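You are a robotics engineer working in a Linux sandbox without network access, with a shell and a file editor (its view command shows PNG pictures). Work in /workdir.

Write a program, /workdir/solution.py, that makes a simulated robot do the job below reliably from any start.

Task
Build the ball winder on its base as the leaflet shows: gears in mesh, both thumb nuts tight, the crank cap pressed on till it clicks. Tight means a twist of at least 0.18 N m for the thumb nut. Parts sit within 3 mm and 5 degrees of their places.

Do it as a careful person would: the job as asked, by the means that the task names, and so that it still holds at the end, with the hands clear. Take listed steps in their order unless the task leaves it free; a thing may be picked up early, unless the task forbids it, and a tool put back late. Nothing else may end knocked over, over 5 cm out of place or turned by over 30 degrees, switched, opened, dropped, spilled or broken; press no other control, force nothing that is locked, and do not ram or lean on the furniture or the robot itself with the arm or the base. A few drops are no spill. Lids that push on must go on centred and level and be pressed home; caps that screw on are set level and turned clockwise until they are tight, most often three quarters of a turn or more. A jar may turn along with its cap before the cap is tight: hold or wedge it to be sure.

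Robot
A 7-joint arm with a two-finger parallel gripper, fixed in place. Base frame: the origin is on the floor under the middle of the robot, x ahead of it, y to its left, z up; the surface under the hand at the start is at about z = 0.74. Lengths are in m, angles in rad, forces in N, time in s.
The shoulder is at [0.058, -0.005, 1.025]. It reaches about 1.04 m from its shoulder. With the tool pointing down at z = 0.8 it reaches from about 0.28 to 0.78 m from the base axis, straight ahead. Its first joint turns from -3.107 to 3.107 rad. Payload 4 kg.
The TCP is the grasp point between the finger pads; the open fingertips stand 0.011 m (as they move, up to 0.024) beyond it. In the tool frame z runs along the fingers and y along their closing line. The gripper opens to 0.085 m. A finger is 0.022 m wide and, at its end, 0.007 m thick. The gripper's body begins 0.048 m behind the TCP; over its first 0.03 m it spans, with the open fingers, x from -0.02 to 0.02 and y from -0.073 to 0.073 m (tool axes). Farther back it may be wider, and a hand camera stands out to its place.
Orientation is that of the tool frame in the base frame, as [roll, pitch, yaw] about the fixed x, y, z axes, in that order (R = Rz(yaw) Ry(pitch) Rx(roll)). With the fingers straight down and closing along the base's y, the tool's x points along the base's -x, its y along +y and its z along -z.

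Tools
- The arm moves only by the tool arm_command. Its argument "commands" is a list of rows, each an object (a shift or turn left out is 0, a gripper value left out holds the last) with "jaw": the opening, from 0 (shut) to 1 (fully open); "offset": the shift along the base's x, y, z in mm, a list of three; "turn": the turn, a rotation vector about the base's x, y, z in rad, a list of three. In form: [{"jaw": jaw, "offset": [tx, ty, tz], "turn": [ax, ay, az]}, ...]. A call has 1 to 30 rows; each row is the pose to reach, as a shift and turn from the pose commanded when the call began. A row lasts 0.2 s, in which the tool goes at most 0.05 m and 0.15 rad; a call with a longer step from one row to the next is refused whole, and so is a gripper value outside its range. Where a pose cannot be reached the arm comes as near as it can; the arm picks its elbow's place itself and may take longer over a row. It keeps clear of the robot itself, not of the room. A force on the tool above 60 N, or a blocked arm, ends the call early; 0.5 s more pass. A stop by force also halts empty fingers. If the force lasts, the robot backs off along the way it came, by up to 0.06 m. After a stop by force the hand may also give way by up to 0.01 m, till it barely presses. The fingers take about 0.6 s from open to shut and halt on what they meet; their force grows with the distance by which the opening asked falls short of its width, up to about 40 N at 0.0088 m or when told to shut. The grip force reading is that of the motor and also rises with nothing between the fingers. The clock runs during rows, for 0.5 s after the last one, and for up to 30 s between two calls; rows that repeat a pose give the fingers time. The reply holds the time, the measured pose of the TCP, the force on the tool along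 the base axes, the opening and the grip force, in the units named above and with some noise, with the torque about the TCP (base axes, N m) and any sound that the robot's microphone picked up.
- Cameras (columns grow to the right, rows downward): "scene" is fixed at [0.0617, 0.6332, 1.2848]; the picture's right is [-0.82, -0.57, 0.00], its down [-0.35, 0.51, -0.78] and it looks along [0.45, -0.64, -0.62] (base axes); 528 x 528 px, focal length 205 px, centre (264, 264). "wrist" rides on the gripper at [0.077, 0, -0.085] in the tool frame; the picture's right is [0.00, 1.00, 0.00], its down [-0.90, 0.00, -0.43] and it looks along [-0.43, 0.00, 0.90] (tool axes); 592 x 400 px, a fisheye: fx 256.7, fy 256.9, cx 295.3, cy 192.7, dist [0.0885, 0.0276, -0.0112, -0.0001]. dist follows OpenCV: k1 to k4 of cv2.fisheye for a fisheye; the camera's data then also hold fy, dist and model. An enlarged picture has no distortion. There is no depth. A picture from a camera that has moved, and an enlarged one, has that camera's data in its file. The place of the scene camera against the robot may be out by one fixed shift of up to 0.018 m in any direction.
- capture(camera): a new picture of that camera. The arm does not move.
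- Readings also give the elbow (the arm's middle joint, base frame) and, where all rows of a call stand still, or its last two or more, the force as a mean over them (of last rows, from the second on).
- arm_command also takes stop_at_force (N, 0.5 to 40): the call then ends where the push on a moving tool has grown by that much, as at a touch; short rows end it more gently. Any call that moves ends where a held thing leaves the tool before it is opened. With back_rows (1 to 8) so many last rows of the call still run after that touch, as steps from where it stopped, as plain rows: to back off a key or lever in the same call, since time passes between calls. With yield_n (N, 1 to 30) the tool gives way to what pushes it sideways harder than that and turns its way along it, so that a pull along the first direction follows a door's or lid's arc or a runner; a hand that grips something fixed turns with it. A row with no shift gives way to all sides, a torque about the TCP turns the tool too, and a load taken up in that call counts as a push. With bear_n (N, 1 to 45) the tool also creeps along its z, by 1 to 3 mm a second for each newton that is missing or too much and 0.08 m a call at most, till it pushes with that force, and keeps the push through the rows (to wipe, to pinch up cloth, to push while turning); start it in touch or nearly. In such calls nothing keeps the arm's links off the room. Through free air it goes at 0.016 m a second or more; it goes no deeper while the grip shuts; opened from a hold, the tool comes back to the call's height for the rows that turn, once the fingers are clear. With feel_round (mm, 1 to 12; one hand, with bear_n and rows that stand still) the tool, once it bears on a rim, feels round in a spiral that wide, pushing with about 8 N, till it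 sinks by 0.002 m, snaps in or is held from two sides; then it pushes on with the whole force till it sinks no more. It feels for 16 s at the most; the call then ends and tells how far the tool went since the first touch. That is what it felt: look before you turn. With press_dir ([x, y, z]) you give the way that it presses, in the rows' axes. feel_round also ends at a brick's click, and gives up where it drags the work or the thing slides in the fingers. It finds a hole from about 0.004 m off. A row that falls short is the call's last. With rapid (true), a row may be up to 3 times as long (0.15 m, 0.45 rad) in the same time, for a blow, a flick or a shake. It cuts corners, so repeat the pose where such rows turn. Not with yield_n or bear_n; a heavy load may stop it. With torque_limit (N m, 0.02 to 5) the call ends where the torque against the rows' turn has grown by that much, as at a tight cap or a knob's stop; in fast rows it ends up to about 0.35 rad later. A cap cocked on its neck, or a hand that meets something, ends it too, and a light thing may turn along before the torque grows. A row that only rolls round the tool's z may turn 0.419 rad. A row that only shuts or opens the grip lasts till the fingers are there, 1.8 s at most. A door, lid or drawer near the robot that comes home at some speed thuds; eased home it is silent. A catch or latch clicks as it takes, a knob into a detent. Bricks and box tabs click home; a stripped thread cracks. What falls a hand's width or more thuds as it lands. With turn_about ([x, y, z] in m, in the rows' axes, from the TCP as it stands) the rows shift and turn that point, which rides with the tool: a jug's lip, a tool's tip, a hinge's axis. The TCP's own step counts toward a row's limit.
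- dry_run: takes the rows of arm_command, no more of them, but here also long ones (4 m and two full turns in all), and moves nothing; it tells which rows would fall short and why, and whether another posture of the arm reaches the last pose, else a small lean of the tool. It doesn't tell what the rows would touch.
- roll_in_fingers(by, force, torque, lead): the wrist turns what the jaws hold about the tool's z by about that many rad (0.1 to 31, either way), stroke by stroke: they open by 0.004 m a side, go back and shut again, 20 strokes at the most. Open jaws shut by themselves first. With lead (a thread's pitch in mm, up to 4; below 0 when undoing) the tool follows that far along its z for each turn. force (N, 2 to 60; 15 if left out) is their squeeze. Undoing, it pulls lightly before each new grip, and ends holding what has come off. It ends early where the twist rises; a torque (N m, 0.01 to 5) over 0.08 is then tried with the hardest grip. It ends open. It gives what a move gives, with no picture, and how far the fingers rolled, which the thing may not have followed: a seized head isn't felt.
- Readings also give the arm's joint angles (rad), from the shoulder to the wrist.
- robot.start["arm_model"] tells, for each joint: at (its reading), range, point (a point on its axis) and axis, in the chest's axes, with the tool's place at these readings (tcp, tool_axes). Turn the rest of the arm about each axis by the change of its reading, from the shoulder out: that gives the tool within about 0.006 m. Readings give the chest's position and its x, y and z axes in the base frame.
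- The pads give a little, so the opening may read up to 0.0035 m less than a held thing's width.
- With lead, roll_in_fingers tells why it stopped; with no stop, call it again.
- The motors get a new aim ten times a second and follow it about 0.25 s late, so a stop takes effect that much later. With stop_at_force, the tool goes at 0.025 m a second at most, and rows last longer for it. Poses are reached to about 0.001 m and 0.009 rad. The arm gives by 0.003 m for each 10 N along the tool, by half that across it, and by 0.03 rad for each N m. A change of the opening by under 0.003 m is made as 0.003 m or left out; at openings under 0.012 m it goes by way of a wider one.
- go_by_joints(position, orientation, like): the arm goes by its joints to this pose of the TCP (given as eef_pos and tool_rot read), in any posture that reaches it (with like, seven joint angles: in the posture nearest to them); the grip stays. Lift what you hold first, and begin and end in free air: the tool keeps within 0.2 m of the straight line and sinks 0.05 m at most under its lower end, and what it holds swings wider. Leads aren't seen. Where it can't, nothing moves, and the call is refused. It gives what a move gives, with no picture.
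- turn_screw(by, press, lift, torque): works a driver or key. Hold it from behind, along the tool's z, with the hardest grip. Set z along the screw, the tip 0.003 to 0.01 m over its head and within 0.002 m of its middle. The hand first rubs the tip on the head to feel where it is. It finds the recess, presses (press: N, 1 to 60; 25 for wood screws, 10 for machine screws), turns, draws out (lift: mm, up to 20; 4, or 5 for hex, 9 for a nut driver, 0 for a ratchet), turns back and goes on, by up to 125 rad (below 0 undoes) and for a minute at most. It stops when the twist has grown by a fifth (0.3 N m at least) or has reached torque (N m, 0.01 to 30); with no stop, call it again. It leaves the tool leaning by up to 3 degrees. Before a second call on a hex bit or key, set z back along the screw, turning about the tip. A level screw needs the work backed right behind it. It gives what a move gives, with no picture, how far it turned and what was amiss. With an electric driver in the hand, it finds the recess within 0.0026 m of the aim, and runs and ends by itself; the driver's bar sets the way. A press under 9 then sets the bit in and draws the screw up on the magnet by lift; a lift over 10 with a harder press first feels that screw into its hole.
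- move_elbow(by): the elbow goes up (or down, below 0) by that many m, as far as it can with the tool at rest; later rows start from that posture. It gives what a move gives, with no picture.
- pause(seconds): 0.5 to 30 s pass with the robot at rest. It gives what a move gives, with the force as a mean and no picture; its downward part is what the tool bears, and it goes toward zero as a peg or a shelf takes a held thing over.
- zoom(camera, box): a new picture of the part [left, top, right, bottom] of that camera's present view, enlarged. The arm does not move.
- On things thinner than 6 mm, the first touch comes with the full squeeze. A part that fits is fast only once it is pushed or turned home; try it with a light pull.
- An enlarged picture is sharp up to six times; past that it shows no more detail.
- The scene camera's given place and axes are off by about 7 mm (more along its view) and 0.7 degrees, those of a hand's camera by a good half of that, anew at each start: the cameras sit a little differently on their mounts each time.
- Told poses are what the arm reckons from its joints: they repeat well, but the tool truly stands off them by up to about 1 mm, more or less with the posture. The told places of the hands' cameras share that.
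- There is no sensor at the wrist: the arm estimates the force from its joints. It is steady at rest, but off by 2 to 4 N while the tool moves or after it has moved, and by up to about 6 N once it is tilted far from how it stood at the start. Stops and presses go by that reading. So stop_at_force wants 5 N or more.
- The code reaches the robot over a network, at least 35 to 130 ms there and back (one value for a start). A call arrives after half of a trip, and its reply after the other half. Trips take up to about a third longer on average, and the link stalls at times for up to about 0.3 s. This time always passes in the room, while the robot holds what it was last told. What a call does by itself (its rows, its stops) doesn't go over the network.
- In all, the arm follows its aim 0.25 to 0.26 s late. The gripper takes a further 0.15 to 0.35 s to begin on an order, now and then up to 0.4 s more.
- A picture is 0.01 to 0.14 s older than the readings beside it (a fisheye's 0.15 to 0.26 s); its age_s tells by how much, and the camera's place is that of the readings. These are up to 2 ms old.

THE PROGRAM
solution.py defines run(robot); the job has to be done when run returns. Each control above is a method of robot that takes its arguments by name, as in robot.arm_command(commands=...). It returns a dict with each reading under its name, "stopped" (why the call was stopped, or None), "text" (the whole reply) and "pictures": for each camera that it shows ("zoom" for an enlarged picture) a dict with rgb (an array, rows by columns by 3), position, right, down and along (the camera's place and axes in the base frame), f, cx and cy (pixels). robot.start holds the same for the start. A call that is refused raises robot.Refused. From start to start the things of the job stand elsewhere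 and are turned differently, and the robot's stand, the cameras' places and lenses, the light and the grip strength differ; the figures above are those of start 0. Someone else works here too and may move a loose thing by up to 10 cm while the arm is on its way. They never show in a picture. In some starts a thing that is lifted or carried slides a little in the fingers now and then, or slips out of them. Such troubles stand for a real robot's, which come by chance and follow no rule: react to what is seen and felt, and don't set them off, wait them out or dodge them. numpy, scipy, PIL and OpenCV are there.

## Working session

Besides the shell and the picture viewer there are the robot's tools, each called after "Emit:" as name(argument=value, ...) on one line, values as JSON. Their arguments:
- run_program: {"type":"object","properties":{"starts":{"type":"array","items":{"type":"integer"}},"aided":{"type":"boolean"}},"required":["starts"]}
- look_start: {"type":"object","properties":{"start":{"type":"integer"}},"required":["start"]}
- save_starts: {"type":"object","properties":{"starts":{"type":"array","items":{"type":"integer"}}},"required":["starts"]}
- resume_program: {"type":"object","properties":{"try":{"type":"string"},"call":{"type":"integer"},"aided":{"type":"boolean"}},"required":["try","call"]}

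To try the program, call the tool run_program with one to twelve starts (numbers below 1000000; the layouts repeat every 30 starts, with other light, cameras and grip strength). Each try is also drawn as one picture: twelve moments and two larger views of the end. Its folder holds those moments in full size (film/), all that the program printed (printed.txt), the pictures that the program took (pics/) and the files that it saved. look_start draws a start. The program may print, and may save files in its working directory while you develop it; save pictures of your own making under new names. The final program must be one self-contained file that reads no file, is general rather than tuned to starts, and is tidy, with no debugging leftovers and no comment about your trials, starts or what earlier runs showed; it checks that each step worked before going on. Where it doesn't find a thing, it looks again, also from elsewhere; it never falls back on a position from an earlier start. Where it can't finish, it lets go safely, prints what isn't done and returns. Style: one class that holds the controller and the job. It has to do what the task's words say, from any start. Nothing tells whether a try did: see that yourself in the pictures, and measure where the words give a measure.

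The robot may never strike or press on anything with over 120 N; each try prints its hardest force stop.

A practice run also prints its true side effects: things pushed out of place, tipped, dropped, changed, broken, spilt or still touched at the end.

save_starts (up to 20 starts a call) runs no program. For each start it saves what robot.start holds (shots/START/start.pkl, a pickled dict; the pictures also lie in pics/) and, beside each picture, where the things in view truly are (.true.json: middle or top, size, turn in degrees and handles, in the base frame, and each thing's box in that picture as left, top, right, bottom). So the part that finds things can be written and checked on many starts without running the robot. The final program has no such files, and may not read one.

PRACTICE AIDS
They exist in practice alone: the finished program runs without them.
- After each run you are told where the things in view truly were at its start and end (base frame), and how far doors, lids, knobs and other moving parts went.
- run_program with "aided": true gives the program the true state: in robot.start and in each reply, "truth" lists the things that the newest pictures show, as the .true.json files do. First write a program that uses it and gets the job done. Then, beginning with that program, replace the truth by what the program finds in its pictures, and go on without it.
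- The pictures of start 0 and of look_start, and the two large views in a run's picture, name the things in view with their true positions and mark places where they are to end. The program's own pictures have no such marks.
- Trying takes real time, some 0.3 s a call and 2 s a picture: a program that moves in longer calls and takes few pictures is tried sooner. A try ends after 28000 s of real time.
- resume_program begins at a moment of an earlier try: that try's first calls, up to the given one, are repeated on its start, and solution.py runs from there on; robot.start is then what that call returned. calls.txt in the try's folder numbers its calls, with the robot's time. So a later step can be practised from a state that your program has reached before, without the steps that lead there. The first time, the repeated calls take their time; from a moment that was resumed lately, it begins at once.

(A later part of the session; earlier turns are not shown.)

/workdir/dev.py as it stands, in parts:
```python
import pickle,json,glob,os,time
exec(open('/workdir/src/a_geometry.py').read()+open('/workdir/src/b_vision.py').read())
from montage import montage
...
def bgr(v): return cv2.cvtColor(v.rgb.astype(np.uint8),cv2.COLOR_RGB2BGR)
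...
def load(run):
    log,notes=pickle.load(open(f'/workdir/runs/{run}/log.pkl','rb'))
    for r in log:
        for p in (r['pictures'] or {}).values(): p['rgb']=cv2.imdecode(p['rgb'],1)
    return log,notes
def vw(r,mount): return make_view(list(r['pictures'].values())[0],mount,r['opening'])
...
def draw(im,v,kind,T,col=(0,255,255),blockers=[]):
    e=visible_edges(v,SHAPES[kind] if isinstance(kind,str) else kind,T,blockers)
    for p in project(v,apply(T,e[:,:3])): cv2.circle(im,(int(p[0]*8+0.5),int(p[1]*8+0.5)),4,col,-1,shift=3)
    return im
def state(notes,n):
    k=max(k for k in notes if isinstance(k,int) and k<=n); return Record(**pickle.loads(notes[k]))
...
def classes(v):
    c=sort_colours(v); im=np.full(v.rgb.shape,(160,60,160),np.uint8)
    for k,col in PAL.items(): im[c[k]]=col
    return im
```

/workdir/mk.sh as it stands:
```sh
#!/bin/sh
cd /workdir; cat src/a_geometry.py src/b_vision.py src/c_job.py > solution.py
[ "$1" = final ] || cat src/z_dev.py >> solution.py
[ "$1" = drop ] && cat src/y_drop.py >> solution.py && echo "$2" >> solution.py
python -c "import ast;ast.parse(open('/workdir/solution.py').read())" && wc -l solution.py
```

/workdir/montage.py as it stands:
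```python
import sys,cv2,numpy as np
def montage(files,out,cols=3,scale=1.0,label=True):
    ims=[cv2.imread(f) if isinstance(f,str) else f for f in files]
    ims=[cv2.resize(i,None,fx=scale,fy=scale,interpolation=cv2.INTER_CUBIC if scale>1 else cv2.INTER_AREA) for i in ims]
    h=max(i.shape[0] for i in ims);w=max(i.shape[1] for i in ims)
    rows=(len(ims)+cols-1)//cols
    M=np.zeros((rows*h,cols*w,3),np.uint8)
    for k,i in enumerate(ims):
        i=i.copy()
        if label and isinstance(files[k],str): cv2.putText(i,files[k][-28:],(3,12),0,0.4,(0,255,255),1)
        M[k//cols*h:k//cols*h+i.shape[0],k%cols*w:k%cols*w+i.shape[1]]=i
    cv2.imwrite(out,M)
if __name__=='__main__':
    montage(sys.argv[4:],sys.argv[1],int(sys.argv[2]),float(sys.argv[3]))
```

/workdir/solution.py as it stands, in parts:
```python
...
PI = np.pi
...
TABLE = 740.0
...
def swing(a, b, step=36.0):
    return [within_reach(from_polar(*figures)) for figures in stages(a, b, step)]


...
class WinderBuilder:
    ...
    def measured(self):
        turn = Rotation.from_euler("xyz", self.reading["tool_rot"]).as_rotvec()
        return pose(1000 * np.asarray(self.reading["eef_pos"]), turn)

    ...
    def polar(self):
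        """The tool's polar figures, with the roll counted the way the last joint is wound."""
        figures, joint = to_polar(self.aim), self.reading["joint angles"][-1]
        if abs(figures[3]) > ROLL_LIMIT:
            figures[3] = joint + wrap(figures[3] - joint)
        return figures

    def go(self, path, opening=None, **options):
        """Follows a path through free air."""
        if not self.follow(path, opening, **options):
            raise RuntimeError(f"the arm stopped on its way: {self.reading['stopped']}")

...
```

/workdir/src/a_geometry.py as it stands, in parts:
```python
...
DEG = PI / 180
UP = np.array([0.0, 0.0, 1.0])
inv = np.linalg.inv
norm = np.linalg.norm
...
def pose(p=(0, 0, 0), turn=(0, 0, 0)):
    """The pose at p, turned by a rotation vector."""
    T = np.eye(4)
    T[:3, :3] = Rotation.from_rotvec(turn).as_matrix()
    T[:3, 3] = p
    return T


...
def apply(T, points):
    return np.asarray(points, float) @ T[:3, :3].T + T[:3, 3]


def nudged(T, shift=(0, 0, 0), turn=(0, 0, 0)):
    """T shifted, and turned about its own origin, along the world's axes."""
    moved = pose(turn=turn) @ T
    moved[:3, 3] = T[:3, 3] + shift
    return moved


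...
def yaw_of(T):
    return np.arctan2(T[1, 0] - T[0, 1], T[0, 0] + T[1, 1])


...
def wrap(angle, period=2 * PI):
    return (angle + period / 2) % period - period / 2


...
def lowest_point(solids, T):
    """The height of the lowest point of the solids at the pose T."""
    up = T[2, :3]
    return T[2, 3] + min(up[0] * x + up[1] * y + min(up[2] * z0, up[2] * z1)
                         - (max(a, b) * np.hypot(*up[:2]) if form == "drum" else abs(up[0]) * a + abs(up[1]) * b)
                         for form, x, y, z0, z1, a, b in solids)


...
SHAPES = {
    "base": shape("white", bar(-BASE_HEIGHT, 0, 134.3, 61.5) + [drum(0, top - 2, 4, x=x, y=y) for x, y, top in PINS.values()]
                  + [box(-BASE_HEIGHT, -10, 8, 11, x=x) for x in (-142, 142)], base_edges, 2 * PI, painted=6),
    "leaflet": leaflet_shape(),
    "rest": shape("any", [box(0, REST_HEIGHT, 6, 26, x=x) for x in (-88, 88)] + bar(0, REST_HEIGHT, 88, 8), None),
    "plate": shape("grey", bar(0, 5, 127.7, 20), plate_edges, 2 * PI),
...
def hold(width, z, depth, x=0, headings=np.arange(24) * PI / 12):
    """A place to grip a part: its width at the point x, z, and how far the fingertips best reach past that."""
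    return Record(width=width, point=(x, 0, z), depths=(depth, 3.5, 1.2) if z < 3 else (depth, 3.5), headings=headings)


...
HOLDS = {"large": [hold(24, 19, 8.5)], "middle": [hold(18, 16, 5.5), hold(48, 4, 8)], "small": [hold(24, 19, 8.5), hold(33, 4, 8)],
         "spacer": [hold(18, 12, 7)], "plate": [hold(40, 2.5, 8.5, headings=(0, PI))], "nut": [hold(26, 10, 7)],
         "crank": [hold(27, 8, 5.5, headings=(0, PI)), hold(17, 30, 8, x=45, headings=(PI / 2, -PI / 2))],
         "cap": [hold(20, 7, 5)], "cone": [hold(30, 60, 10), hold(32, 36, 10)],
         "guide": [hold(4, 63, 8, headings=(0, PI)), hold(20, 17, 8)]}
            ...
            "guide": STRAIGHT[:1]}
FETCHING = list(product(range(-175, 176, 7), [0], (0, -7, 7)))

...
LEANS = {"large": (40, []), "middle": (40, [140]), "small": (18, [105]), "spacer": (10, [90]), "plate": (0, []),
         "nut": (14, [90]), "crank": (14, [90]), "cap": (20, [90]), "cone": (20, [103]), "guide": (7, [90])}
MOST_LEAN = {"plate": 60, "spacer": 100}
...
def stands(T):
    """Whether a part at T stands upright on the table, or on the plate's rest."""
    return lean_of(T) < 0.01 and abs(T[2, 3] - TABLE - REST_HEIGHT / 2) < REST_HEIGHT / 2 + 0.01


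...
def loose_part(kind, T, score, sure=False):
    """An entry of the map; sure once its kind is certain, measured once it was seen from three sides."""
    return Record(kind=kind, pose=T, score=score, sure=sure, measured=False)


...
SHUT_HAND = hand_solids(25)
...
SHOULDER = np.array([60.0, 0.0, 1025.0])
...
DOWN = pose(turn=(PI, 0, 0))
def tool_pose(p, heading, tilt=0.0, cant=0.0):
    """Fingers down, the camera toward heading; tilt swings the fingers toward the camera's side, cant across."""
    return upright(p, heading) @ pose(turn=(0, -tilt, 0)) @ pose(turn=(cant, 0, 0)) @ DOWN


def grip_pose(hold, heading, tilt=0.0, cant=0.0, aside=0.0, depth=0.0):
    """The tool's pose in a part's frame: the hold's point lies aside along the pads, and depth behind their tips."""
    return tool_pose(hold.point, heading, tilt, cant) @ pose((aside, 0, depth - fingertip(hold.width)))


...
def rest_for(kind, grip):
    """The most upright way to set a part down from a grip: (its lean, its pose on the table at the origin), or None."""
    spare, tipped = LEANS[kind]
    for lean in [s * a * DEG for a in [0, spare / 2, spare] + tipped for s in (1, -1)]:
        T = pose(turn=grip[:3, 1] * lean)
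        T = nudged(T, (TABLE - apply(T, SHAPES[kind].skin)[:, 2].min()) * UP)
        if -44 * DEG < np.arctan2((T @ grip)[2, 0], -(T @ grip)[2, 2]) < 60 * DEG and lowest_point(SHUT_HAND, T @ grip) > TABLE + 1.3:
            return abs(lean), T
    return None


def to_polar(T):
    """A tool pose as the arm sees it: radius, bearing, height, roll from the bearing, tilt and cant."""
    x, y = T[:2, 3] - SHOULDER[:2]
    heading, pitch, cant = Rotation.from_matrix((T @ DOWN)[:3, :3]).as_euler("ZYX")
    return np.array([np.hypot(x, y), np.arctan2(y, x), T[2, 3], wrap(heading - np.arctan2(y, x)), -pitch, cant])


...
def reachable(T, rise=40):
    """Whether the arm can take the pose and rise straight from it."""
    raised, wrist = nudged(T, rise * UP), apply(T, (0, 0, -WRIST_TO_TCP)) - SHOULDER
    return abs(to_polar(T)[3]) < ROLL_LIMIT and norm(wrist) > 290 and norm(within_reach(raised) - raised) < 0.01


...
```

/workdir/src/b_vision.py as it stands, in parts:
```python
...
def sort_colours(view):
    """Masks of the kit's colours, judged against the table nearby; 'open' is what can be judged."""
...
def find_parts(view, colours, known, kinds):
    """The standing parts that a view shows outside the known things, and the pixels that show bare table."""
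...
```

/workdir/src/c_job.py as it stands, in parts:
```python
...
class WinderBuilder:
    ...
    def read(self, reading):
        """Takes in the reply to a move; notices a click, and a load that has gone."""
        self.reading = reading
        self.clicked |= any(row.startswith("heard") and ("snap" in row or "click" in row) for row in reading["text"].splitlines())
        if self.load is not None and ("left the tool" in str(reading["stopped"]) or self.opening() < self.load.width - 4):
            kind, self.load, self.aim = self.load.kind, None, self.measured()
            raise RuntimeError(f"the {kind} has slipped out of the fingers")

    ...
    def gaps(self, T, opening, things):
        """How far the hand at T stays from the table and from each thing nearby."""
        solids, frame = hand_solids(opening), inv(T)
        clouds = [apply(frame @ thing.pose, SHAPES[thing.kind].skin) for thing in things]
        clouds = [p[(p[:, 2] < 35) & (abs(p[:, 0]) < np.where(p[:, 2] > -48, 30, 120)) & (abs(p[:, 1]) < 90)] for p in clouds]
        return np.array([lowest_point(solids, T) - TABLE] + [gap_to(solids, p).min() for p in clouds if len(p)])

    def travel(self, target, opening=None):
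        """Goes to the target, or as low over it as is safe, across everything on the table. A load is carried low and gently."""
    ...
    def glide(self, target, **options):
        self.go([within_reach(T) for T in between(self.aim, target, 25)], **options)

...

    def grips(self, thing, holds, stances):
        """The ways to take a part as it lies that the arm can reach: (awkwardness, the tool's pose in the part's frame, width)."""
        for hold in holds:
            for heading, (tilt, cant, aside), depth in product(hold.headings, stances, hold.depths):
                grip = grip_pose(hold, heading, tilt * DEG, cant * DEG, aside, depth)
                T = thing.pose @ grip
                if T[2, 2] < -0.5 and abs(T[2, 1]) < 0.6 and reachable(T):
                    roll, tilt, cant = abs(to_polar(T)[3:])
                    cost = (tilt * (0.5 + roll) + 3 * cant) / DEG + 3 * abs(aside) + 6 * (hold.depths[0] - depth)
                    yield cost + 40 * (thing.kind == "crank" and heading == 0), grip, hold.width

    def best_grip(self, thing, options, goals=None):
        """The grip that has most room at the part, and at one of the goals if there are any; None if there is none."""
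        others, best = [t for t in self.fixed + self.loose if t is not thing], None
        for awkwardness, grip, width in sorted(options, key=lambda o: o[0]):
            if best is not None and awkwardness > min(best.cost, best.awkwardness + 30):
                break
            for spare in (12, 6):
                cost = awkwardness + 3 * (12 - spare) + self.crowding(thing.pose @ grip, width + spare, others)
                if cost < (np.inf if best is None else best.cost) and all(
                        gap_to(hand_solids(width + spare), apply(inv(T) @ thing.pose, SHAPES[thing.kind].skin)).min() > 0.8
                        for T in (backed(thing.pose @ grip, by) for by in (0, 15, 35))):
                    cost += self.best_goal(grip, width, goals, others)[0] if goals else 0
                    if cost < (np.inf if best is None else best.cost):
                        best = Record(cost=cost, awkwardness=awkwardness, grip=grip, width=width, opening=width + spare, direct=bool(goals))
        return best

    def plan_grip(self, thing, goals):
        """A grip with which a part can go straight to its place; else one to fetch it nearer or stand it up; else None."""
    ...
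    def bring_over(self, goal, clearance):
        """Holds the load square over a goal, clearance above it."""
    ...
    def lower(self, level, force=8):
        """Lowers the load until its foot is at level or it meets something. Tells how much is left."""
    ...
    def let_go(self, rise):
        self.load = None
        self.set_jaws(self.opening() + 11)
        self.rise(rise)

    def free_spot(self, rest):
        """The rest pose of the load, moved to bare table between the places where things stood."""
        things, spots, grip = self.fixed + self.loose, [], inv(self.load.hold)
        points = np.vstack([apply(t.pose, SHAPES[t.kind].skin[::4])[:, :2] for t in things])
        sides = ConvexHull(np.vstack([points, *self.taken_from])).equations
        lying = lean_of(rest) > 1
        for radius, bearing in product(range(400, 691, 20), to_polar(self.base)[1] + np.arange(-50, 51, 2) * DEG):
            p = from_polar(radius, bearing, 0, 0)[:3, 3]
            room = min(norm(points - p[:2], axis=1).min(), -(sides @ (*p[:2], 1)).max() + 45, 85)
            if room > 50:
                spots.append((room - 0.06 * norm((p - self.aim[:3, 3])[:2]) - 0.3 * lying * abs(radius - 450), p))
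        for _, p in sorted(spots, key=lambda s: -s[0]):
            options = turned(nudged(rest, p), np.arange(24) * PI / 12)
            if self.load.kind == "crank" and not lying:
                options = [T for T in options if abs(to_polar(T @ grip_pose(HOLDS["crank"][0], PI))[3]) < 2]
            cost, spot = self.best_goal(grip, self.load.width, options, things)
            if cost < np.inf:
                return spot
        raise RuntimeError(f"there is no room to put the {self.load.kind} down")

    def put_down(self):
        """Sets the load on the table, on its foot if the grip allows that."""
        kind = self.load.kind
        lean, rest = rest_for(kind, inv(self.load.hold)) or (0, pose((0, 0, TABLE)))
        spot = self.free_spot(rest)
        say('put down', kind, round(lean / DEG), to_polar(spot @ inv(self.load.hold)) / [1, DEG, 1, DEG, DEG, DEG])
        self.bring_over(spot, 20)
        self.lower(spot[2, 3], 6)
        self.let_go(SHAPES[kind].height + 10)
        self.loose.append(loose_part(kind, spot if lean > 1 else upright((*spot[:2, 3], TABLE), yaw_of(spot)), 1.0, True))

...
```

```bash
cd /workdir && cat > /tmp/g4.py <<'E'
from dev import *
exec(open('/workdir/src/c_job.py').read())
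say=lambda *a: print(*a)
import re,sys
def W(n,c):
    s=state(n,c); w=WinderBuilder.__new__(WinderBuilder); vars(w).update(vars(s)); return w
for run,c,kind in (('025_start2',217,'spacer'),('025_start7',246,'nut')):
    log,n=load(run); w=W(n,c)
    th=min([t for t in w.loose if t.kind==kind],key=lambda t:(stands(t.pose),-t.measured,))
    print(th.pose, 'axis from radial',wrap(np.arctan2(th.pose[1,2],th.pose[0,2])-np.arctan2(th.pose[1,3],th.pose[0,3]-60))/DEG)
    k=0
    for cost,grip,width in w.grips(th,HOLDS[kind],FETCHING):
        r=rest_for(kind,grip)
        if r and r[0]<1:
            k+=1
            if k<12: print(round(cost),round(r[0]/DEG),(to_polar(th.pose@grip)/[1,DEG,1,DEG,DEG,DEG]).round(),w.gaps(th.pose@grip,width+6,[]).round(1))
    print(k)
E
python /tmp/g4.py 2>&1 | cut -c1-200
```

```text
[[   0.35    0.36   -0.86  497.5 ]
 [   0.52    0.69    0.5  -196.47]
 [   0.78   -0.63    0.05  748.46]
 [   0.      0.      0.      1.  ]] axis from radial 173.8227166628251
132 10 [456. -23. 764.  11.  34. -29.] [-7.1]
133 10 [452. -23. 758.  12.  34. -29.] [-13.5]
154 10 [450. -23. 760.  12.  34. -29.] [-11.]
3
[[   0.11    0.2    -0.97  505.72]
 [   0.36    0.91    0.23 -114.15]
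 [   0.93   -0.37    0.03  752.66]
 [   0.      0.      0.      1.  ]] axis from radial -178.76580779018755
122 14 [439. -15. 769. -12.  29.  27.] [-3.8]
122 14 [435. -15. 763. -13.  29.  27.] [-10.]
143 14 [433. -15. 765. -13.  29.  27.] [-7.3]
3
```

```bash
cd /workdir && ./mk.sh && cat >> solution.py <<'E'

def _run(robot):
    self = WinderBuilder(robot)
    def J(tag): say(tag, self.reading['joint angles'], self.reading['eef_pos'], self.reading['time'], self.reading['stopped'])
    for radius, height, roll in ((500, 260, 0), (450, 250, 60), (600, 230, -100)):
        self.go(swing(self.polar(), np.array([radius, 0.2, TABLE + height, roll*DEG, 0, 0]))); J('at')
        for like in ([0.2, 0.5, 0, 1.5, -2.8, -1.1, wrap(roll*DEG + PI)], [0.2, 0.5, 0, 1.5, 0, 1.1, roll*DEG]):
            try:
                self.read(robot.go_by_joints(position=self.reading["eef_pos"], orientation=self.reading["tool_rot"], like=like)); J('joints')
                say(self.reading['text'][:600].replace('\n',' | '))
            except robot.Refused as e:
                say('refused', e)
            self.aim = self.measured()
E
```

```text
1676 solution.py
```

Emit:
run_program(starts=[0], aided=true)

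```text
start 0: the program ran to its end; ended at 71 s after 10 calls; force stops 0; side effects: none; picture: runs/026_start0/film.png
truly, at the start (base frame, m): large gear middle [0.504, 0.449, 0.76], turned -165.0 degrees; middle gear middle [0.489, 0.553, 0.75], turned 160.0 degrees; small gear middle [0.359, 0.232, 0.76], turned 38.0 degrees; bridge plate middle [0.708, 0.37, 0.754], turned -79.0 degrees; spacer middle [0.619, 0.005, 0.752], turned 91.0 degrees; spacer middle [0.495, 0.194, 0.752], turned 163.0 degrees; crank middle [0.645, -0.093, 0.764], turned -35.0 degrees; winding cone middle [0.388, 0.038, 0.784], turned 52.0 degrees; yarn guide middle [0.598, -0.187, 0.791], turned -72.0 degrees; thumb nut middle [0.697, -0.198, 0.747], turned 111.0 degrees; thumb nut middle [0.503, -0.04, 0.747], turned 179.0 degrees; crank cap middle [0.708, 0.01, 0.748], turned 44.0 degrees; leaflet middle [0.884, 0.15, 0.873], turned -90.0 degrees
truly, at the end (base frame, m): large gear middle [0.504, 0.449, 0.76], turned -165.0 degrees; middle gear middle [0.489, 0.553, 0.75], turned 160.0 degrees; small gear middle [0.359, 0.232, 0.76], turned 38.0 degrees; bridge plate middle [0.708, 0.37, 0.754], turned -79.0 degrees; spacer middle [0.619, 0.005, 0.752], turned 91.0 degrees; spacer middle [0.495, 0.194, 0.752], turned 163.0 degrees; crank middle [0.645, -0.093, 0.764], turned -35.0 degrees; winding cone middle [0.388, 0.038, 0.784], turned 52.0 degrees; yarn guide middle [0.598, -0.187, 0.791], turned -72.0 degrees; thumb nut middle [0.697, -0.198, 0.747], turned 111.0 degrees; thumb nut middle [0.503, -0.04, 0.747], turned 179.0 degrees; crank cap middle [0.708, 0.01, 0.748], turned 44.0 degrees; leaflet middle [0.884, 0.15, 0.873], turned -90.0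 degrees; plate rest middle [0.708, 0.37, 0.746], turned -79.0 degrees
cpu 0 calls 10 time 70.8
```

```bash
cd /workdir && cut -c1-260 runs/026_start0/say.txt
```

```text
[2] at [0.082, 0.497, -0.19, 1.358, 0.094, 1.29, -0.073] [0.5505, 0.0991, 1.0] 5.9 None
[3] joints [-0.035, 0.522, -0.386, 1.353, 0.197, 1.302, -0.155] [0.5505, 0.0988, 0.9999] 7.1 None
[3] time: 7.1 | eef_pos: [0.5505, 0.0988, 0.9999] | tool_rot: [3.14, -0.003, 0.203] | wrist_force: [1.4, 1.3, -1.9] | moment: [-0.21, 0.21, 0.15] | gripper_width: 0.0851 | grip_force: 0.0 | joint angles: [-0.035, 0.522, -0.386, 1.353, 0.197, 1.302, -0.155] | e
[4] joints [0.194, 0.489, -0.002, 1.363, 0.002, 1.286, 0.005] [0.5507, 0.0988, 0.9997] 8.9 None
[4] time: 8.9 | eef_pos: [0.5507, 0.0988, 0.9997] | tool_rot: [-3.142, -0.003, 0.203] | wrist_force: [0.5, 0.0, -1.3] | moment: [0.01, 0.08, 0.06] | gripper_width: 0.0851 | grip_force: 0.1 | joint angles: [0.194, 0.489, -0.002, 1.363, 0.002, 1.286, 0.005] | el
[5] at [0.028, 0.394, -0.244, 1.562, 0.103, 1.192, 0.955] [0.5006, 0.0891, 0.9902] 11.4 None
[6] joints [-0.012, 0.405, -0.307, 1.553, -3.012, -1.204, -2.21] [0.5008, 0.089, 0.9904] 23.6 None
[6] time: 23.6 | eef_pos: [0.5008, 0.089, 0.9904] | tool_rot: [3.141, 0.002, 1.25] | wrist_force: [0.8, 0.9, 0.5] | moment: [-0.21, 0.19, 0.1] | gripper_width: 0.0851 | grip_force: 0.2 | joint angles: [-0.012, 0.405, -0.307, 1.553, -3.012, -1.204, -2.21] | elb
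[7] joints [0.14, 0.386, -0.079, 1.562, 0.03, 1.194, 1.023] [0.5008, 0.0893, 0.9902] 37.3 None
[7] time: 37.3 | eef_pos: [0.5008, 0.0893, 0.9902] | tool_rot: [-3.141, -0.002, 1.248] | wrist_force: [1.1, 2.2, 0.2] | moment: [-0.4, 0.17, -0.14] | gripper_width: 0.0851 | grip_force: 0.0 | joint angles: [0.14, 0.386, -0.079, 1.562, 0.03, 1.194, 1.023] | elb
[8] at [0.417, 0.787, 0.52, 0.983, -0.367, 1.454, -1.531] [0.6482, 0.1193, 0.9702] 42.3 None
[9] joints [0.084, 0.782, -0.272, 0.958, -2.953, -1.428, 1.29] [0.6477, 0.1196, 0.9702] 56.0 None
[9] time: 56.0 | eef_pos: [0.6477, 0.1196, 0.9702] | tool_rot: [3.136, 0.002, -1.545] | wrist_force: [1.0, 0.4, -0.7] | moment: [-0.04, -0.03, 0.07] | gripper_width: 0.0851 | grip_force: 0.0 | joint angles: [0.084, 0.782, -0.272, 0.958, -2.953, -1.428, 1.29] |
[10] joints [0.36, 0.771, 0.382, 0.979, -0.269, 1.436, -1.587] [0.6477, 0.1194, 0.9703] 70.8 None
[10] time: 70.8 | eef_pos: [0.6477, 0.1194, 0.9703] | tool_rot: [3.138, 0.003, -1.545] | wrist_force: [1.4, 0.8, -0.5] | moment: [-0.08, 0.24, 0.04] | gripper_width: 0.0851 | grip_force: 0.0 | joint angles: [0.36, 0.771, 0.382, 0.979, -0.269, 1.436, -1.587] | 
```

```bash
cd /workdir && python - <<'E'
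import re
p='src/a_geometry.py'; s=open(p).read()
s=s.replace("T[:3, :3] = Rotation.from_rotvec(turn).as_matrix()\n    T[:3, 3] = p","T[:3, :3] = cv2.Rodrigues(np.array(turn, float))[0]\n    T[:3, 3] = p")
s=s.replace('''    heading, pitch, cant = Rotation.from_matrix((T @ DOWN)[:3, :3]).as_euler("ZYX")
    return np.array([np.hypot(x, y), np.arctan2(y, x), T[2, 3], wrap(heading - np.arctan2(y, x)), -pitch, cant])''',
'''    heading, tilt, cant = np.arctan2(T[1, 0], T[0, 0]), np.arcsin(np.clip(T[2, 0], -1, 1)), np.arctan2(-T[2, 1], -T[2, 2])
    return np.array([np.hypot(x, y), np.arctan2(y, x), T[2, 3], wrap(heading - np.arctan2(y, x)), tilt, cant])''')
s=s.replace('''"spacer": [hold(18, 12, 7)]''','''"spacer": [hold(18, 12, 7), hold(18, 18, 7)]''')
s=s.replace("FETCHING = list(product(range(-175, 176, 7), [0], (0, -7, 7)))","FETCHING = list(product(range(-175, 176, 5), [0], (0, -3.5, 3.5, -7, 7)))")
s=s.replace('''        if -44 * DEG < np.arctan2((T @ grip)[2, 0], -(T @ grip)[2, 2]) < 60 * DEG and lowest_point(SHUT_HAND, T @ grip) > TABLE + 1.3:
            return abs(lean), T
''','''        if -44 * DEG < np.arctan2((T @ grip)[2, 0], -(T @ grip)[2, 2]) < 60 * DEG:
            lift = max(TABLE + 1.5 - lowest_point(SHUT_HAND, T @ grip), 0)
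            if lift < 2:
                return abs(lean), nudged(T, lift * UP)
''')
s=s.replace("T = nudged(T, (TABLE - apply(T, SHAPES[kind].skin)[:, 2].min()) * UP)","T = nudged(T, (TABLE - (SHAPES[kind].skin @ T[2, :3]).min()) * UP)")
open(p,'w').write(s)
E
cat > /tmp/g5.py <<'E'
from dev import *
exec(open('/workdir/src/c_job.py').read())
say=lambda *a: print(*a)
import re,sys
T=tool_pose((500,100,900),0.7,0.3,0.2); print(to_polar(T), np.arctan2(100,440))
w=WinderBuilder.__new__(WinderBuilder); w.fixed=[]; w.loose=[]; w.base=pose((700,-500,756)); w.mounted={}
kinds=sys.argv[1:]
for a in kinds:
    kind,lean=a.split(':'); lean=float(lean)*DEG
    for r in (400,520,640,800):
        out=[];t0=time.time()
        for d in range(0,181,45):
            T=pose((60+r,0,0),(0,0,d*DEG))@pose(turn=(0,lean,0))
            T=nudged(T,(TABLE-apply(T,SHAPES[kind].skin)[:,2].min())*UP)
            th=loose_part(kind,T,1,True)
            p=w.plan_grip(th,[w.base])
            if p:
                f=to_polar(T@p.grip)/DEG; rest=rest_for(kind,p.grip)
                out.append(f'{d}:L{rest[0]/DEG:.0f} c{p.cost:.0f} r{f[3]:.0f} t{f[4]:.0f}>{to_polar(rest[1]@p.grip)[4]/DEG:.0f}')
            else: out.append(f'{d}:None')
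        print(a,r,' | '.join(out),round((time.time()-t0)/5,1))
E
python /tmp/g5.py spacer:90 nut:90 cap:90 nut:180 cap:180 2>&1 | cut -c1-220
```

```text
[451.22   0.22 900.     0.48   0.3    0.2 ] 0.22347660114063303
spacer:90 400 0:L0 c81 r0 t-35>55 | 45:L0 c108 r43 t-35>55 | 90:L0 c138 r87 t-35>55 | 135:L0 c141 r-48 t55>-35 | 180:L90 c389 r0 t0>0 4.3
spacer:90 520 0:L0 c81 r0 t-35>55 | 45:L0 c108 r43 t-35>55 | 90:L0 c139 r87 t-35>55 | 135:L0 c134 r-47 t50>-40 | 180:L10 c125 r-0 t40>-40 4.4
spacer:90 640 0:L90 c389 r0 t0>0 | 45:L90 c390 r44 t0>0 | 90:L0 c139 r88 t-35>55 | 135:L0 c133 r-47 t50>-40 | 180:L0 c91 r-0 t50>-40 4.1
spacer:90 800 0:L90 c428 r0 t20>20 | 45:L90 c453 r44 t25>25 | 90:None | 135:L0 c133 r-47 t50>-40 | 180:L0 c91 r-0 t50>-40 3.6
nut:90 400 0:L7 c73 r0 t-25>58 | 45:L7 c93 r43 t-25>58 | 90:L7 c115 r87 t-25>58 | 135:L7 c141 r133 t-25>58 | 180:L90 c366 r0 t0>0 2.2
nut:90 520 0:L7 c73 r0 t-25>58 | 45:L7 c93 r44 t-25>58 | 90:L7 c116 r88 t-25>58 | 135:L0 c130 r-47 t50>-40 | 180:L7 c98 r-0 t40>-43 2.3
nut:90 640 0:L90 c366 r0 t0>0 | 45:L90 c367 r44 t0>0 | 90:L7 c116 r88 t-25>58 | 135:L0 c130 r-47 t50>-40 | 180:L0 c88 r-0 t50>-40 1.7
nut:90 800 0:L90 c397 r0 t20>20 | 45:L90 c425 r45 t25>25 | 90:L90 c462 r89 t0>0 | 135:L0 c130 r-46 t50>-40 | 180:L0 c88 r-0 t50>-40 1.4
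cap:90 400 0:L10 c130 r0 t-25>55 | 45:L20 c149 r43 t-15>55 | 90:L20 c164 r88 t-15>55 | 135:L20 c177 r-47 t30>-40 | 180:L90 c370 r0 t0>0 1.7
cap:90 520 0:L10 c130 r0 t-25>55 | 45:L20 c149 r44 t-15>55 | 90:L20 c164 r88 t-15>55 | 135:L20 c177 r-46 t30>-40 | 180:L20 c151 r0 t30>-40 1.7
cap:90 640 0:L90 c370 r0 t0>0 | 45:L20 c149 r44 t-15>55 | 90:L20 c164 r89 t-15>55 | 135:L20 c177 r-46 t30>-40 | 180:L10 c132 r-0 t55>-25 1.3
cap:90 800 0:L90 c397 r0 t15>15 | 45:L90 c433 r45 t25>25 | 90:L90 c476 r89 t0>0 | 135:L20 c176 r-46 t30>-40 | 180:L10 c132 r-0 t55>-25 1.4
nut:180 400 0:None | 45:None | 90:None | 135:None | 180:None 4.1
nut:180 520 0:None | 45:None | 90:None | 135:None | 180:None 4.1
nut:180 640 0:None | 45:None | 90:None | 135:None | 180:None 3.6
nut:180 800 0:None | 45:None | 90:None | 135:None | 180:None 2.5
cap:180 400 0:None | 45:None | 90:None | 135:None | 180:None 3.8
cap:180 520 0:None | 45:None | 90:None | 135:None | 180:None 3.9
cap:180 640 0:None | 45:None | 90:None | 135:None | 180:None 3.5
cap:180 800 0:None | 45:None | 90:None | 135:None | 180:None 2.4
```

```bash
cd /workdir && python - <<'E'
p='src/a_geometry.py'; s=open(p).read()
s=s.replace("depths=(depth, 3.5, 1.2) if z < 3 else (depth, 3.5), headings","depths=(depth, 3.5, 1.2), headings")
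s=s.replace('''"nut": [hold(26, 10, 7)],''','''"nut": [hold(26, 10, 7), hold(26, 7, 5)],''')
s=s.replace('''"cap": [hold(20, 7, 5)],''','''"cap": [hold(20, 7, 5), hold(20, 3, 5)],''')
s=s.replace('''"nut": (14, [90])''','''"nut": (20, [90, 98])''')
open(p,'w').write(s)
p='src/c_job.py'; s=open(p).read()
old=s[s.index("    def grips(self, thing, holds, stances):"):s.index("    def best_grip(")]
new='''    def grips(self, thing, holds, stances):
        """The ways to take a part as it lies that the arm can reach: (awkwardness, the tool's pose in the part's frame, width)."""
        for hold in holds:
            for heading, (tilt, cant) in product(hold.headings, product(*stances[:2])):
                T = thing.pose @ grip_pose(hold, heading, tilt * DEG, cant * DEG)
                if T[2, 2] > -0.5 or abs(T[2, 1]) > 0.6:
                    continue
                roll, lean, slant = abs(to_polar(T)[3:])
                cost = (lean * (0.5 + roll) + 3 * slant) / DEG + 40 * (thing.kind == "crank" and heading == 0)
                for aside, depth in product(stances[2], hold.depths):
                    grip = grip_pose(hold, heading, tilt * DEG, cant * DEG, aside, depth)
                    if lowest_point(SHUT_HAND[:1] + SHUT_HAND[5:6], thing.pose @ grip) > TABLE - 5 and reachable(thing.pose @ grip):
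                        yield cost + 3 * abs(aside) + 6 * (hold.depths[0] - depth), grip, hold.width

'''
print(old)
E
```

```text
    def grips(self, thing, holds, stances):
        """The ways to take a part as it lies that the arm can reach: (awkwardness, the tool's pose in the part's frame, width)."""
        for hold in holds:
            for heading, (tilt, cant, aside), depth in product(hold.headings, stances, hold.depths):
                grip = grip_pose(hold, heading, tilt * DEG, cant * DEG, aside, depth)
                T = thing.pose @ grip
                if T[2, 2] < -0.5 and abs(T[2, 1]) < 0.6 and reachable(T):
                    roll, tilt, cant = abs(to_polar(T)[3:])
                    cost = (tilt * (0.5 + roll) + 3 * cant) / DEG + 3 * abs(aside) + 6 * (hold.depths[0] - depth)
                    yield cost + 40 * (thing.kind == "crank" and heading == 0), grip, hold.width
```

```bash
cd /workdir && python - <<'E'
p='src/c_job.py'; s=open(p).read()
old=s[s.index("    def grips(self, thing, holds, stances):"):s.index("    def best_grip(")]
new='''    def grips(self, thing, holds, stances):
        """The ways to take a part as it lies that the arm can reach: (awkwardness, the tool's pose in the part's frame, width)."""
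        for hold in holds:
            headings = [heading for heading in hold.headings if abs((thing.pose @ grip_pose(hold, heading))[2, 1]) < 0.6]
            for heading, (tilt, cant, aside) in product(headings, stances):
                grip = grip_pose(hold, heading, tilt * DEG, cant * DEG, aside)
                if (thing.pose @ grip)[2, 2] < -0.5 and reachable(thing.pose @ grip):
                    roll, tilt, cant = abs(to_polar(thing.pose @ grip)[3:])
                    cost = (tilt * (0.5 + roll) + 3 * cant) / DEG + 3 * abs(aside) + 40 * (thing.kind == "crank" and heading == 0)
                    for depth in hold.depths:
                        yield cost + 6 * (hold.depths[0] - depth), grip @ pose((0, 0, depth)), hold.width

'''
s=s.replace(old,new)
s=s.replace("0.3 * lying * abs(radius - 450)","0.5 * lying * abs(radius - 520)")
s=s.replace('''        self.bring_over(spot, 20)
        self.lower(spot[2, 3], 6)
        self.let_go(SHAPES[kind].height + 10)
''','''        above = nudged(spot, 15 * UP) @ inv(self.load.hold)
        self.travel(above)
        self.glide(above)
        self.lower(spot[2, 3], 6)
        self.let_go(SHAPES[kind].height + 10)
''')
open(p,'w').write(s)
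E
python /tmp/g5.py nut:180 cap:180 nut:90 nut:45 cone:103 guide:90 small:105 middle:140 large:125 crank:90 crank:180 2>&1 | cut -c1-220
```

```text
[451.22   0.22 900.     0.48   0.3    0.2 ] 0.22347660114063303
nut:180 400 0:L90 c445 r0 t-35>55 | 45:L90 c445 r0 t-35>55 | 90:L90 c445 r0 t-35>55 | 135:L90 c445 r0 t-35>55 | 180:L90 c445 r0 t-35>55 6.3
nut:180 520 0:L90 c445 r0 t-35>55 | 45:L90 c445 r0 t-35>55 | 90:L90 c445 r0 t-35>55 | 135:L90 c445 r0 t-35>55 | 180:L90 c445 r0 t-35>55 5.7
nut:180 640 0:L90 c450 r0 t50>-40 | 45:L90 c450 r0 t50>-40 | 90:L90 c450 r0 t50>-40 | 135:L90 c450 r0 t50>-40 | 180:L90 c450 r0 t50>-40 4.7
nut:180 800 0:L90 c450 r0 t50>-40 | 45:L90 c450 r0 t50>-40 | 90:L90 c450 r0 t50>-40 | 135:L90 c450 r0 t50>-40 | 180:L90 c450 r0 t50>-40 2.2
cap:180 400 0:L90 c418 r0 t-35>55 | 45:L90 c418 r0 t-35>55 | 90:L90 c418 r0 t-35>55 | 135:L90 c418 r0 t-35>55 | 180:L90 c418 r0 t-35>55 4.5
cap:180 520 0:L90 c418 r0 t-35>55 | 45:L90 c418 r0 t-35>55 | 90:L90 c418 r0 t-35>55 | 135:L90 c418 r0 t-35>55 | 180:L90 c418 r0 t-35>55 5.1
cap:180 640 0:L90 c431 r0 t50>-40 | 45:L90 c431 r0 t50>-40 | 90:L90 c431 r0 t50>-40 | 135:L90 c431 r0 t50>-40 | 180:L90 c431 r0 t50>-40 5.2
cap:180 800 0:L90 c431 r0 t50>-40 | 45:L90 c431 r0 t50>-40 | 90:L90 c431 r0 t50>-40 | 135:L90 c431 r0 t50>-40 | 180:L90 c431 r0 t50>-40 2.4
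nut:90 400 0:L0 c61 r0 t-35>55 | 45:L0 c88 r43 t-35>55 | 90:L0 c118 r87 t-35>55 | 135:L0 c128 r-48 t55>-35 | 180:L90 c360 r0 t0>0 2.0
nut:90 520 0:L0 c61 r0 t-35>55 | 45:L0 c88 r43 t-35>55 | 90:L0 c119 r87 t-35>55 | 135:L0 c118 r-47 t50>-40 | 180:L10 c96 r-0 t40>-40 1.9
nut:90 640 0:L90 c360 r0 t0>0 | 45:L20 c123 r44 t-15>55 | 90:L0 c119 r88 t-35>55 | 135:L0 c118 r-47 t50>-40 | 180:L0 c76 r-0 t50>-40 2.1
nut:90 800 0:L90 c377 r0 t15>15 | 45:L90 c414 r45 t25>25 | 90:L90 c444 r89 t0>0 | 135:L0 c117 r-46 t50>-40 | 180:L0 c76 r-0 t50>-40 1.3
nut:45 400 0:L0 c15 r0 t-0>45 | 45:L0 c16 r44 t-0>45 | 90:L0 c20 r88 t-0>45 | 135:L0 c26 r134 t-0>45 | 180:L0 c24 r0 t5>-40 2.3
nut:45 520 0:L0 c15 r0 t-0>45 | 45:L0 c16 r44 t-0>45 | 90:L0 c20 r89 t-0>45 | 135:L0 c26 r134 t-0>45 | 180:L0 c24 r0 t5>-40 2.1
nut:45 640 0:L0 c15 r0 t-0>45 | 45:L0 c16 r44 t-0>45 | 90:L0 c20 r89 t-0>45 | 135:L0 c26 r134 t-0>45 | 180:L0 c24 r0 t5>-40 1.6
nut:45 800 0:L10 c71 r0 t15>50 | 45:L0 c90 r36 t11>55 | 90:L0 c134 r67 t-1>40 | 135:L0 c54 r-46 t20>-25 | 180:L0 c31 r-0 t15>-30 1.1
cone:103 400 0:L0 c35 r0 t-48>55 | 45:L0 c69 r41 t-48>55 | 90:L0 c108 r84 t-48>55 | 135:L10 c122 r-50 t58>-35 | 180:L103 c413 r0 t-2>-2 1.6
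cone:103 520 0:L20 c94 r0 t-28>55 | 45:L10 c88 r42 t-38>55 | 90:L0 c110 r85 t-48>55 | 135:L10 c114 r-49 t53>-40 | 180:L20 c271 r-18 t38>-40 1.8
cone:103 640 0:L103 c413 r0 t2>2 | 45:L20 c258 r34 t-26>55 | 90:L0 c111 r86 t-48>55 | 135:L10 c113 r-48 t53>-40 | 180:L10 c67 r-0 t53>-40 1.5
cone:103 800 0:L103 c427 r0 t27>27 | 45:L103 c502 r51 t16>17 | 90:L10 c259 r73 t-34>55 | 135:L10 c112 r-47 t53>-40 | 180:L10 c67 r-0 t53>-40 1.0
guide:90 400 0:L0 c78 r0 t-35>55 | 45:L0 c105 r43 t-35>55 | 90:L0 c135 r87 t-35>55 | 135:L0 c138 r-48 t55>-35 | 180:L90 c390 r0 t0>0 1.3
guide:90 520 0:L0 c78 r0 t-35>55 | 45:L0 c105 r43 t-35>55 | 90:L0 c136 r87 t-35>55 | 135:L0 c130 r-47 t50>-40 | 180:L7 c109 r-0 t40>-43 1.2
guide:90 640 0:L90 c390 r0 t0>0 | 45:L7 c216 r36 t-24>58 | 90:L0 c136 r88 t-35>55 | 135:L0 c130 r-47 t50>-40 | 180:L0 c88 r-0 t50>-40 1.0
guide:90 800 0:L90 c421 r0 t20>20 | 45:L90 c450 r45 t25>25 | 90:L90 c479 r89 t0>0 | 135:L0 c130 r-46 t50>-40 | 180:L0 c88 r-0 t50>-40 0.5
small:105 400 0:L9 c89 r0 t-40>56 | 45:L9 c120 r43 t-40>56 | 90:L9 c154 r87 t-40>56 | 135:L9 c140 r-48 t55>-41 | 180:L105 c420 r0 t-0>-0 1.6
small:105 520 0:L18 c122 r0 t-30>57 | 45:L9 c120 r43 t-40>56 | 90:L9 c155 r87 t-40>56 | 135:L9 c139 r-47 t55>-41 | 180:L18 c240 r10 t44>-42 1.8
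small:105 640 0:L105 c420 r0 t0>0 | 45:L18 c240 r39 t-29>57 | 90:L9 c155 r88 t-40>56 | 135:L9 c139 r-47 t55>-41 | 180:L9 c92 r-0 t55>-41 1.5
small:105 800 0:L105 c428 r0 t15>15 | 45:L105 c457 r45 t25>25 | 90:L105 c495 r-86 t0>-0 | 135:L9 c138 r-46 t55>-41 | 180:L9 c92 r-0 t55>-41 1.0
middle:140 400 0:L40 c194 r0 t-45>55 | 45:L40 c230 r44 t-45>55 | 90:L40 c268 r89 t-45>55 | 135:L40 c249 r-46 t60>-40 | 180:L140 c560 r0 t-0>-0 3.2
middle:140 520 0:L140 c560 r0 t0>0 | 45:L40 c230 r44 t-45>55 | 90:L40 c268 r89 t-45>55 | 135:L40 c248 r-46 t60>-40 | 180:L140 c560 r0 t-0>-0 3.5
middle:140 640 0:L140 c560 r0 t0>0 | 45:L140 c561 r45 t0>0 | 90:L40 c269 r89 t-45>55 | 135:L40 c248 r-46 t60>-40 | 180:L40 c198 r0 t60>-40 2.8
middle:140 800 0:L140 c568 r0 t15>15 | 45:L140 c594 r45 t25>25 | 90:L140 c661 r-66 t-1>-5 | 135:L40 c248 r-46 t60>-40 | 180:L40 c198 r0 t60>-40 1.8
large:125 400 0:None | 45:None | 90:None | 135:None | 180:None 2.4
large:125 520 0:None | 45:None | 90:None | 135:None | 180:None 2.6
large:125 640 0:None | 45:None | 90:None | 135:None | 180:None 2.0
large:125 800 0:None | 45:None | 90:None | 135:None | 180:None 1.4
crank:90 400 0:L0 c79 r0 t-35>55 | 45:L7 c101 r43 t-25>58 | 90:L7 c118 r-93 t40>-43 | 135:L7 c82 r-47 t40>-43 | 180:L90 c360 r0 t0>0 0.3
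crank:90 520 0:L0 c80 r0 t-35>55 | 45:L7 c101 r44 t-25>58 | 90:L7 c118 r-92 t40>-43 | 135:L7 c82 r-47 t40>-43 | 180:L7 c48 r-0 t40>-43 0.3
crank:90 640 0:L90 c400 r0 t0>0 | 45:L90 c371 r-136 t0>0 | 90:L7 c117 r-92 t40>-43 | 135:L7 c82 r-46 t40>-43 | 180:L0 c46 r-0 t50>-40 0.3
crank:90 800 0:L90 c410 r0 t20>20 | 45:L90 c433 r45 t25>25 | 90:None | 135:L7 c82 r-46 t40>-43 | 180:L0 c46 r-0 t50>-40 0.1
crank:180 400 0:L90 c418 r0 t-35>55 | 45:L90 c445 r44 t-35>55 | 90:L90 c436 r-88 t-35>55 | 135:L90 c405 r-44 t-35>55 | 180:L90 c378 r0 t-35>55 0.6
crank:180 520 0:L90 c418 r0 t-35>55 | 45:L90 c446 r44 t-35>55 | 90:L90 c436 r-89 t-35>55 | 135:L90 c406 r-44 t-35>55 | 180:L90 c378 r0 t-35>55 0.7
crank:180 640 0:L90 c425 r0 t50>-40 | 45:L90 c467 r46 t50>-40 | 90:L90 c437 r-89 t-35>55 | 135:L90 c427 r-46 t50>-40 | 180:L90 c385 r0 t50>-40 0.4
crank:180 800 0:L90 c425 r0 t50>-40 | 45:L90 c466 r46 t50>-40 | 90:None | 135:L90 c426 r-46 t50>-40 | 180:L90 c385 r0 t50>-40 0.3
```

```bash
cd /workdir && python - <<'E'
p='src/c_job.py'; s=open(p).read()
s=s.replace('''            if self.load.kind == "crank" and not lying:
''','''            if lying:
                options = [T for T in options if abs(T[:2, 2] @ (p - SHOULDER)[:2]) < 0.3 * norm((p - SHOULDER)[:2])]
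            elif self.load.kind == "crank":
''')
s=s.replace("0.5 * lying * abs(radius - 520)","0.3 * lying * abs(radius - 520)")
open(p,'w').write(s)
E
grep -n -i 'plate' runs/025_start2/say.txt | cut -c1-150 | head -30; python t_any.py 025_start2:690 025_start2:$(grep 'measure plate' runs/025_start2/say.txt | sed -n 2p | sed 's/^\[\([0-9]*\)\].*/\1/') | cut -c1-200
```

```text
12:[34] map [('nut', [231.0, -584.0], 0.95), ('nut', [198.0, -795.0], 0.94), ('middle', [654.0, -154.0], 0.92), ('large', [546.0, -54.0], 0.92), ('con
21:[50] recovered [('cone', [464.0, -578.0], 0.97), ('nut', [231.0, -584.0], 0.94), ('nut', [198.0, -795.0], 0.92), ('middle', [654.0, -154.0], 0.9), 
46:[83] recovered [('cone', [464.0, -578.0], 0.95), ('large', [542.0, -139.0], 0.92), ('nut', [231.0, -584.0], 0.91), ('small', [497.0, -240.0], 0.9),
113:[172] recovered [('cone', [465.0, -577.0], 0.96), ('nut', [230.0, -582.0], 0.96), ('crank', [588.0, -491.0], 0.94), ('cap', [350.0, -613.0], 0.92)
249:[294] recovered [('spacer', [498.0, -197.0], 0.99), ('cone', [465.0, -577.0], 0.92), ('nut', [229.0, -582.0], 0.91), ('crank', [589.0, -492.0], 0.
366:[396] recovered [('spacer', [498.0, -197.0], 0.99), ('nut', [227.0, -588.0], 0.96), ('cone', [465.0, -577.0], 0.87), ('crank', [589.0, -492.0], 0.
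483:[499] recovered [('spacer', [498.0, -197.0], 0.99), ('nut', [227.0, -587.0], 0.94), ('cone', [465.0, -577.0], 0.82), ('crank', [589.0, -492.0], 0.
600:[601] recovered [('spacer', [498.0, -197.0], 0.99), ('nut', [228.0, -585.0], 0.91), ('cone', [465.0, -577.0], 0.77), ('crank', [589.0, -492.0], 0.
687:[679] == plate None 24
688:[684] examine plate [0.41] [ 718.79 -335.35  752.  ] 72.9 moved [0.94 3.87]
689:[690] measure plate [ 717.84 -339.21  755.75]
695:[690] measured plate 0.03 [ 725.51 -338.58  758.73] 65 82
698:[705] map [('nut', [231.0, -584.0], 0.95), ('nut', [198.0, -795.0], 0.95), ('cone', [466.0, -577.0], 0.92), ('cap', [351.0, -615.0], 0.88), ('cran
699:[708] examine plate [0.98] [ 745.36 -249.85  752.  ] -107.1 moved [1.5  1.11]
700:[708] take plate [728.74 -20.03 768.67 -87.07  -0.     3.  ] 52 True 28
704:[715] DROP plate [-76.13  32.67 101.1 ]
706:[720] recovered [('cone', [464.0, -578.0], 0.97), ('nut', [231.0, -584.0], 0.93), ('nut', [198.0, -795.0], 0.93), ('cap', [351.0, -615.0], 0.87), 
707:[728] measure plate [ 561.71 -377.83  743.75]
713:[728] measured plate 0.58 [ 562.68 -378.98  765.49] 12 56
714:[728] TROUBLE there is no room to grip the plate
715:[732] recovered [('plate', [563.0, -379.0], np.float64(0.51)), ('cone', [463.0, -579.0], 0.97), ('nut', [231.0, -584.0], 0.91), ('nut', [198.0, -7
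716:[740] measure plate [ 563.28 -379.46  769.16]
722:[740] measured plate 0.56 [ 561.98 -380.85  770.85] 40 57
723:[740] TROUBLE there is no room to grip the plate
724:[744] recovered [('plate', [562.0, -381.0], np.float64(0.5)), ('cone', [465.0, -577.0], 0.96), ('nut', [231.0, -584.0], 0.9), ('nut', [198.0, -795
725:[752] measure plate [ 563.86 -382.33  773.74]
731:[752] measured plate 0.56 [ 565.63 -375.74  771.65] 43 57
732:[752] TROUBLE there is no room to grip the plate
733:[756] recovered [('plate', [566.0, -376.0], np.float64(0.49)), ('cone', [464.0, -579.0], 0.97), ('nut', [231.0, -584.0], 0.88), ('nut', [198.0, -7
734:[764] measure plate [ 567.71 -377.25  774.38]
  fit -0.07 [0.17 0.34 0.15] [ 723.87 -337.31  759.54] 64 173
  fit -0.07 [0.19 0.28 0.15] [ 723.87 -337.31  759.54] 64 173
  fit -0.08 [0.22 0.25 0.15] [ 728.   -334.55  768.01] 59 -7
  fit -0.08 [0.16 0.28 0.12] [ 728.   -334.55  768.01] 59 -7
  fit -0.08 [0.14 0.2  0.12] [ 722.51 -323.4   769.22] 60 -21
025_start2 690 plate 0.02 [ 723.87 -337.31  759.54] 64 TRUE ('bridge plate', [0.745, -0.25, 0.754], 0, -107.0, [0.752, 0.757]) 3.7
025_start2 728 plate 0.0 [ 561.71 -377.83  746.25] 0 TRUE ('bridge plate', [0.563, -0.383, 0.776], 9, -125.0, [0.76, 0.792]) 0.3
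```

View /tmp/m.png

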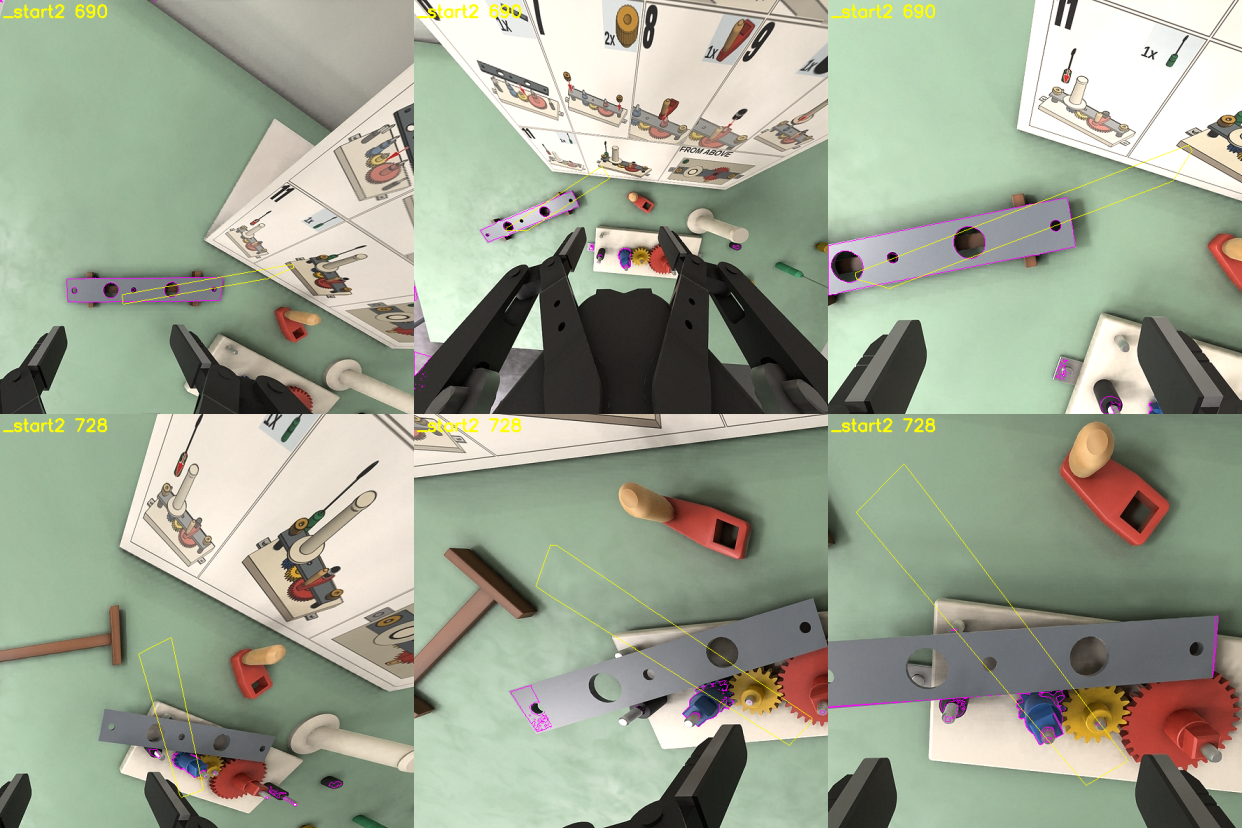

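```bash
cd /workdir && cat > /tmp/p1.py <<'E'
from dev import *
log,n=load('025_start2')
ims=[]
for r in log[:690]:
    if r['name']=='capture':
        s=state(n,r['n'])
        v=vw(r,n['mount']); col=sort_colours(v)
        if r['n']<20: continue
        f,_=find_parts(v,col,s.fixed,['plate'])
        if f: print(r['n'],[(t.pose[:2,3].round().tolist(),round(t.score,2),round(yaw_of(t.pose)/DEG)) for t in f],[(t.pose[:2,3].round().tolist(),round(t.score,2)) for t in s.loose if t.kind=='plate'])
        if r['n']>660:
            im=bgr(v)
            for t in f: draw(im,v,'plate',t.pose)
            ims+=[im,np.where(col['open'][...,None],classes(v),classes(v)//3)]
montage(ims[-4:],'/tmp/m.png',2,0.9)
E
python /tmp/p1.py | tail -22 | cut -c1-200
```

```text
23 [([746.0, -247.0], 0.77, 72)] []
50 [([712.0, -375.0], 0.41, 78)] [([746.0, -247.0], 0.73)]
52 [([748.0, -255.0], 0.58, 71)] [([746.0, -247.0], 0.73)]
103 [([747.0, -249.0], 0.82, 72)] [([746.0, -247.0], 0.7)]
681 [([718.0, -339.0], 0.78, 74)] [([747.0, -249.0], 0.6)]
```

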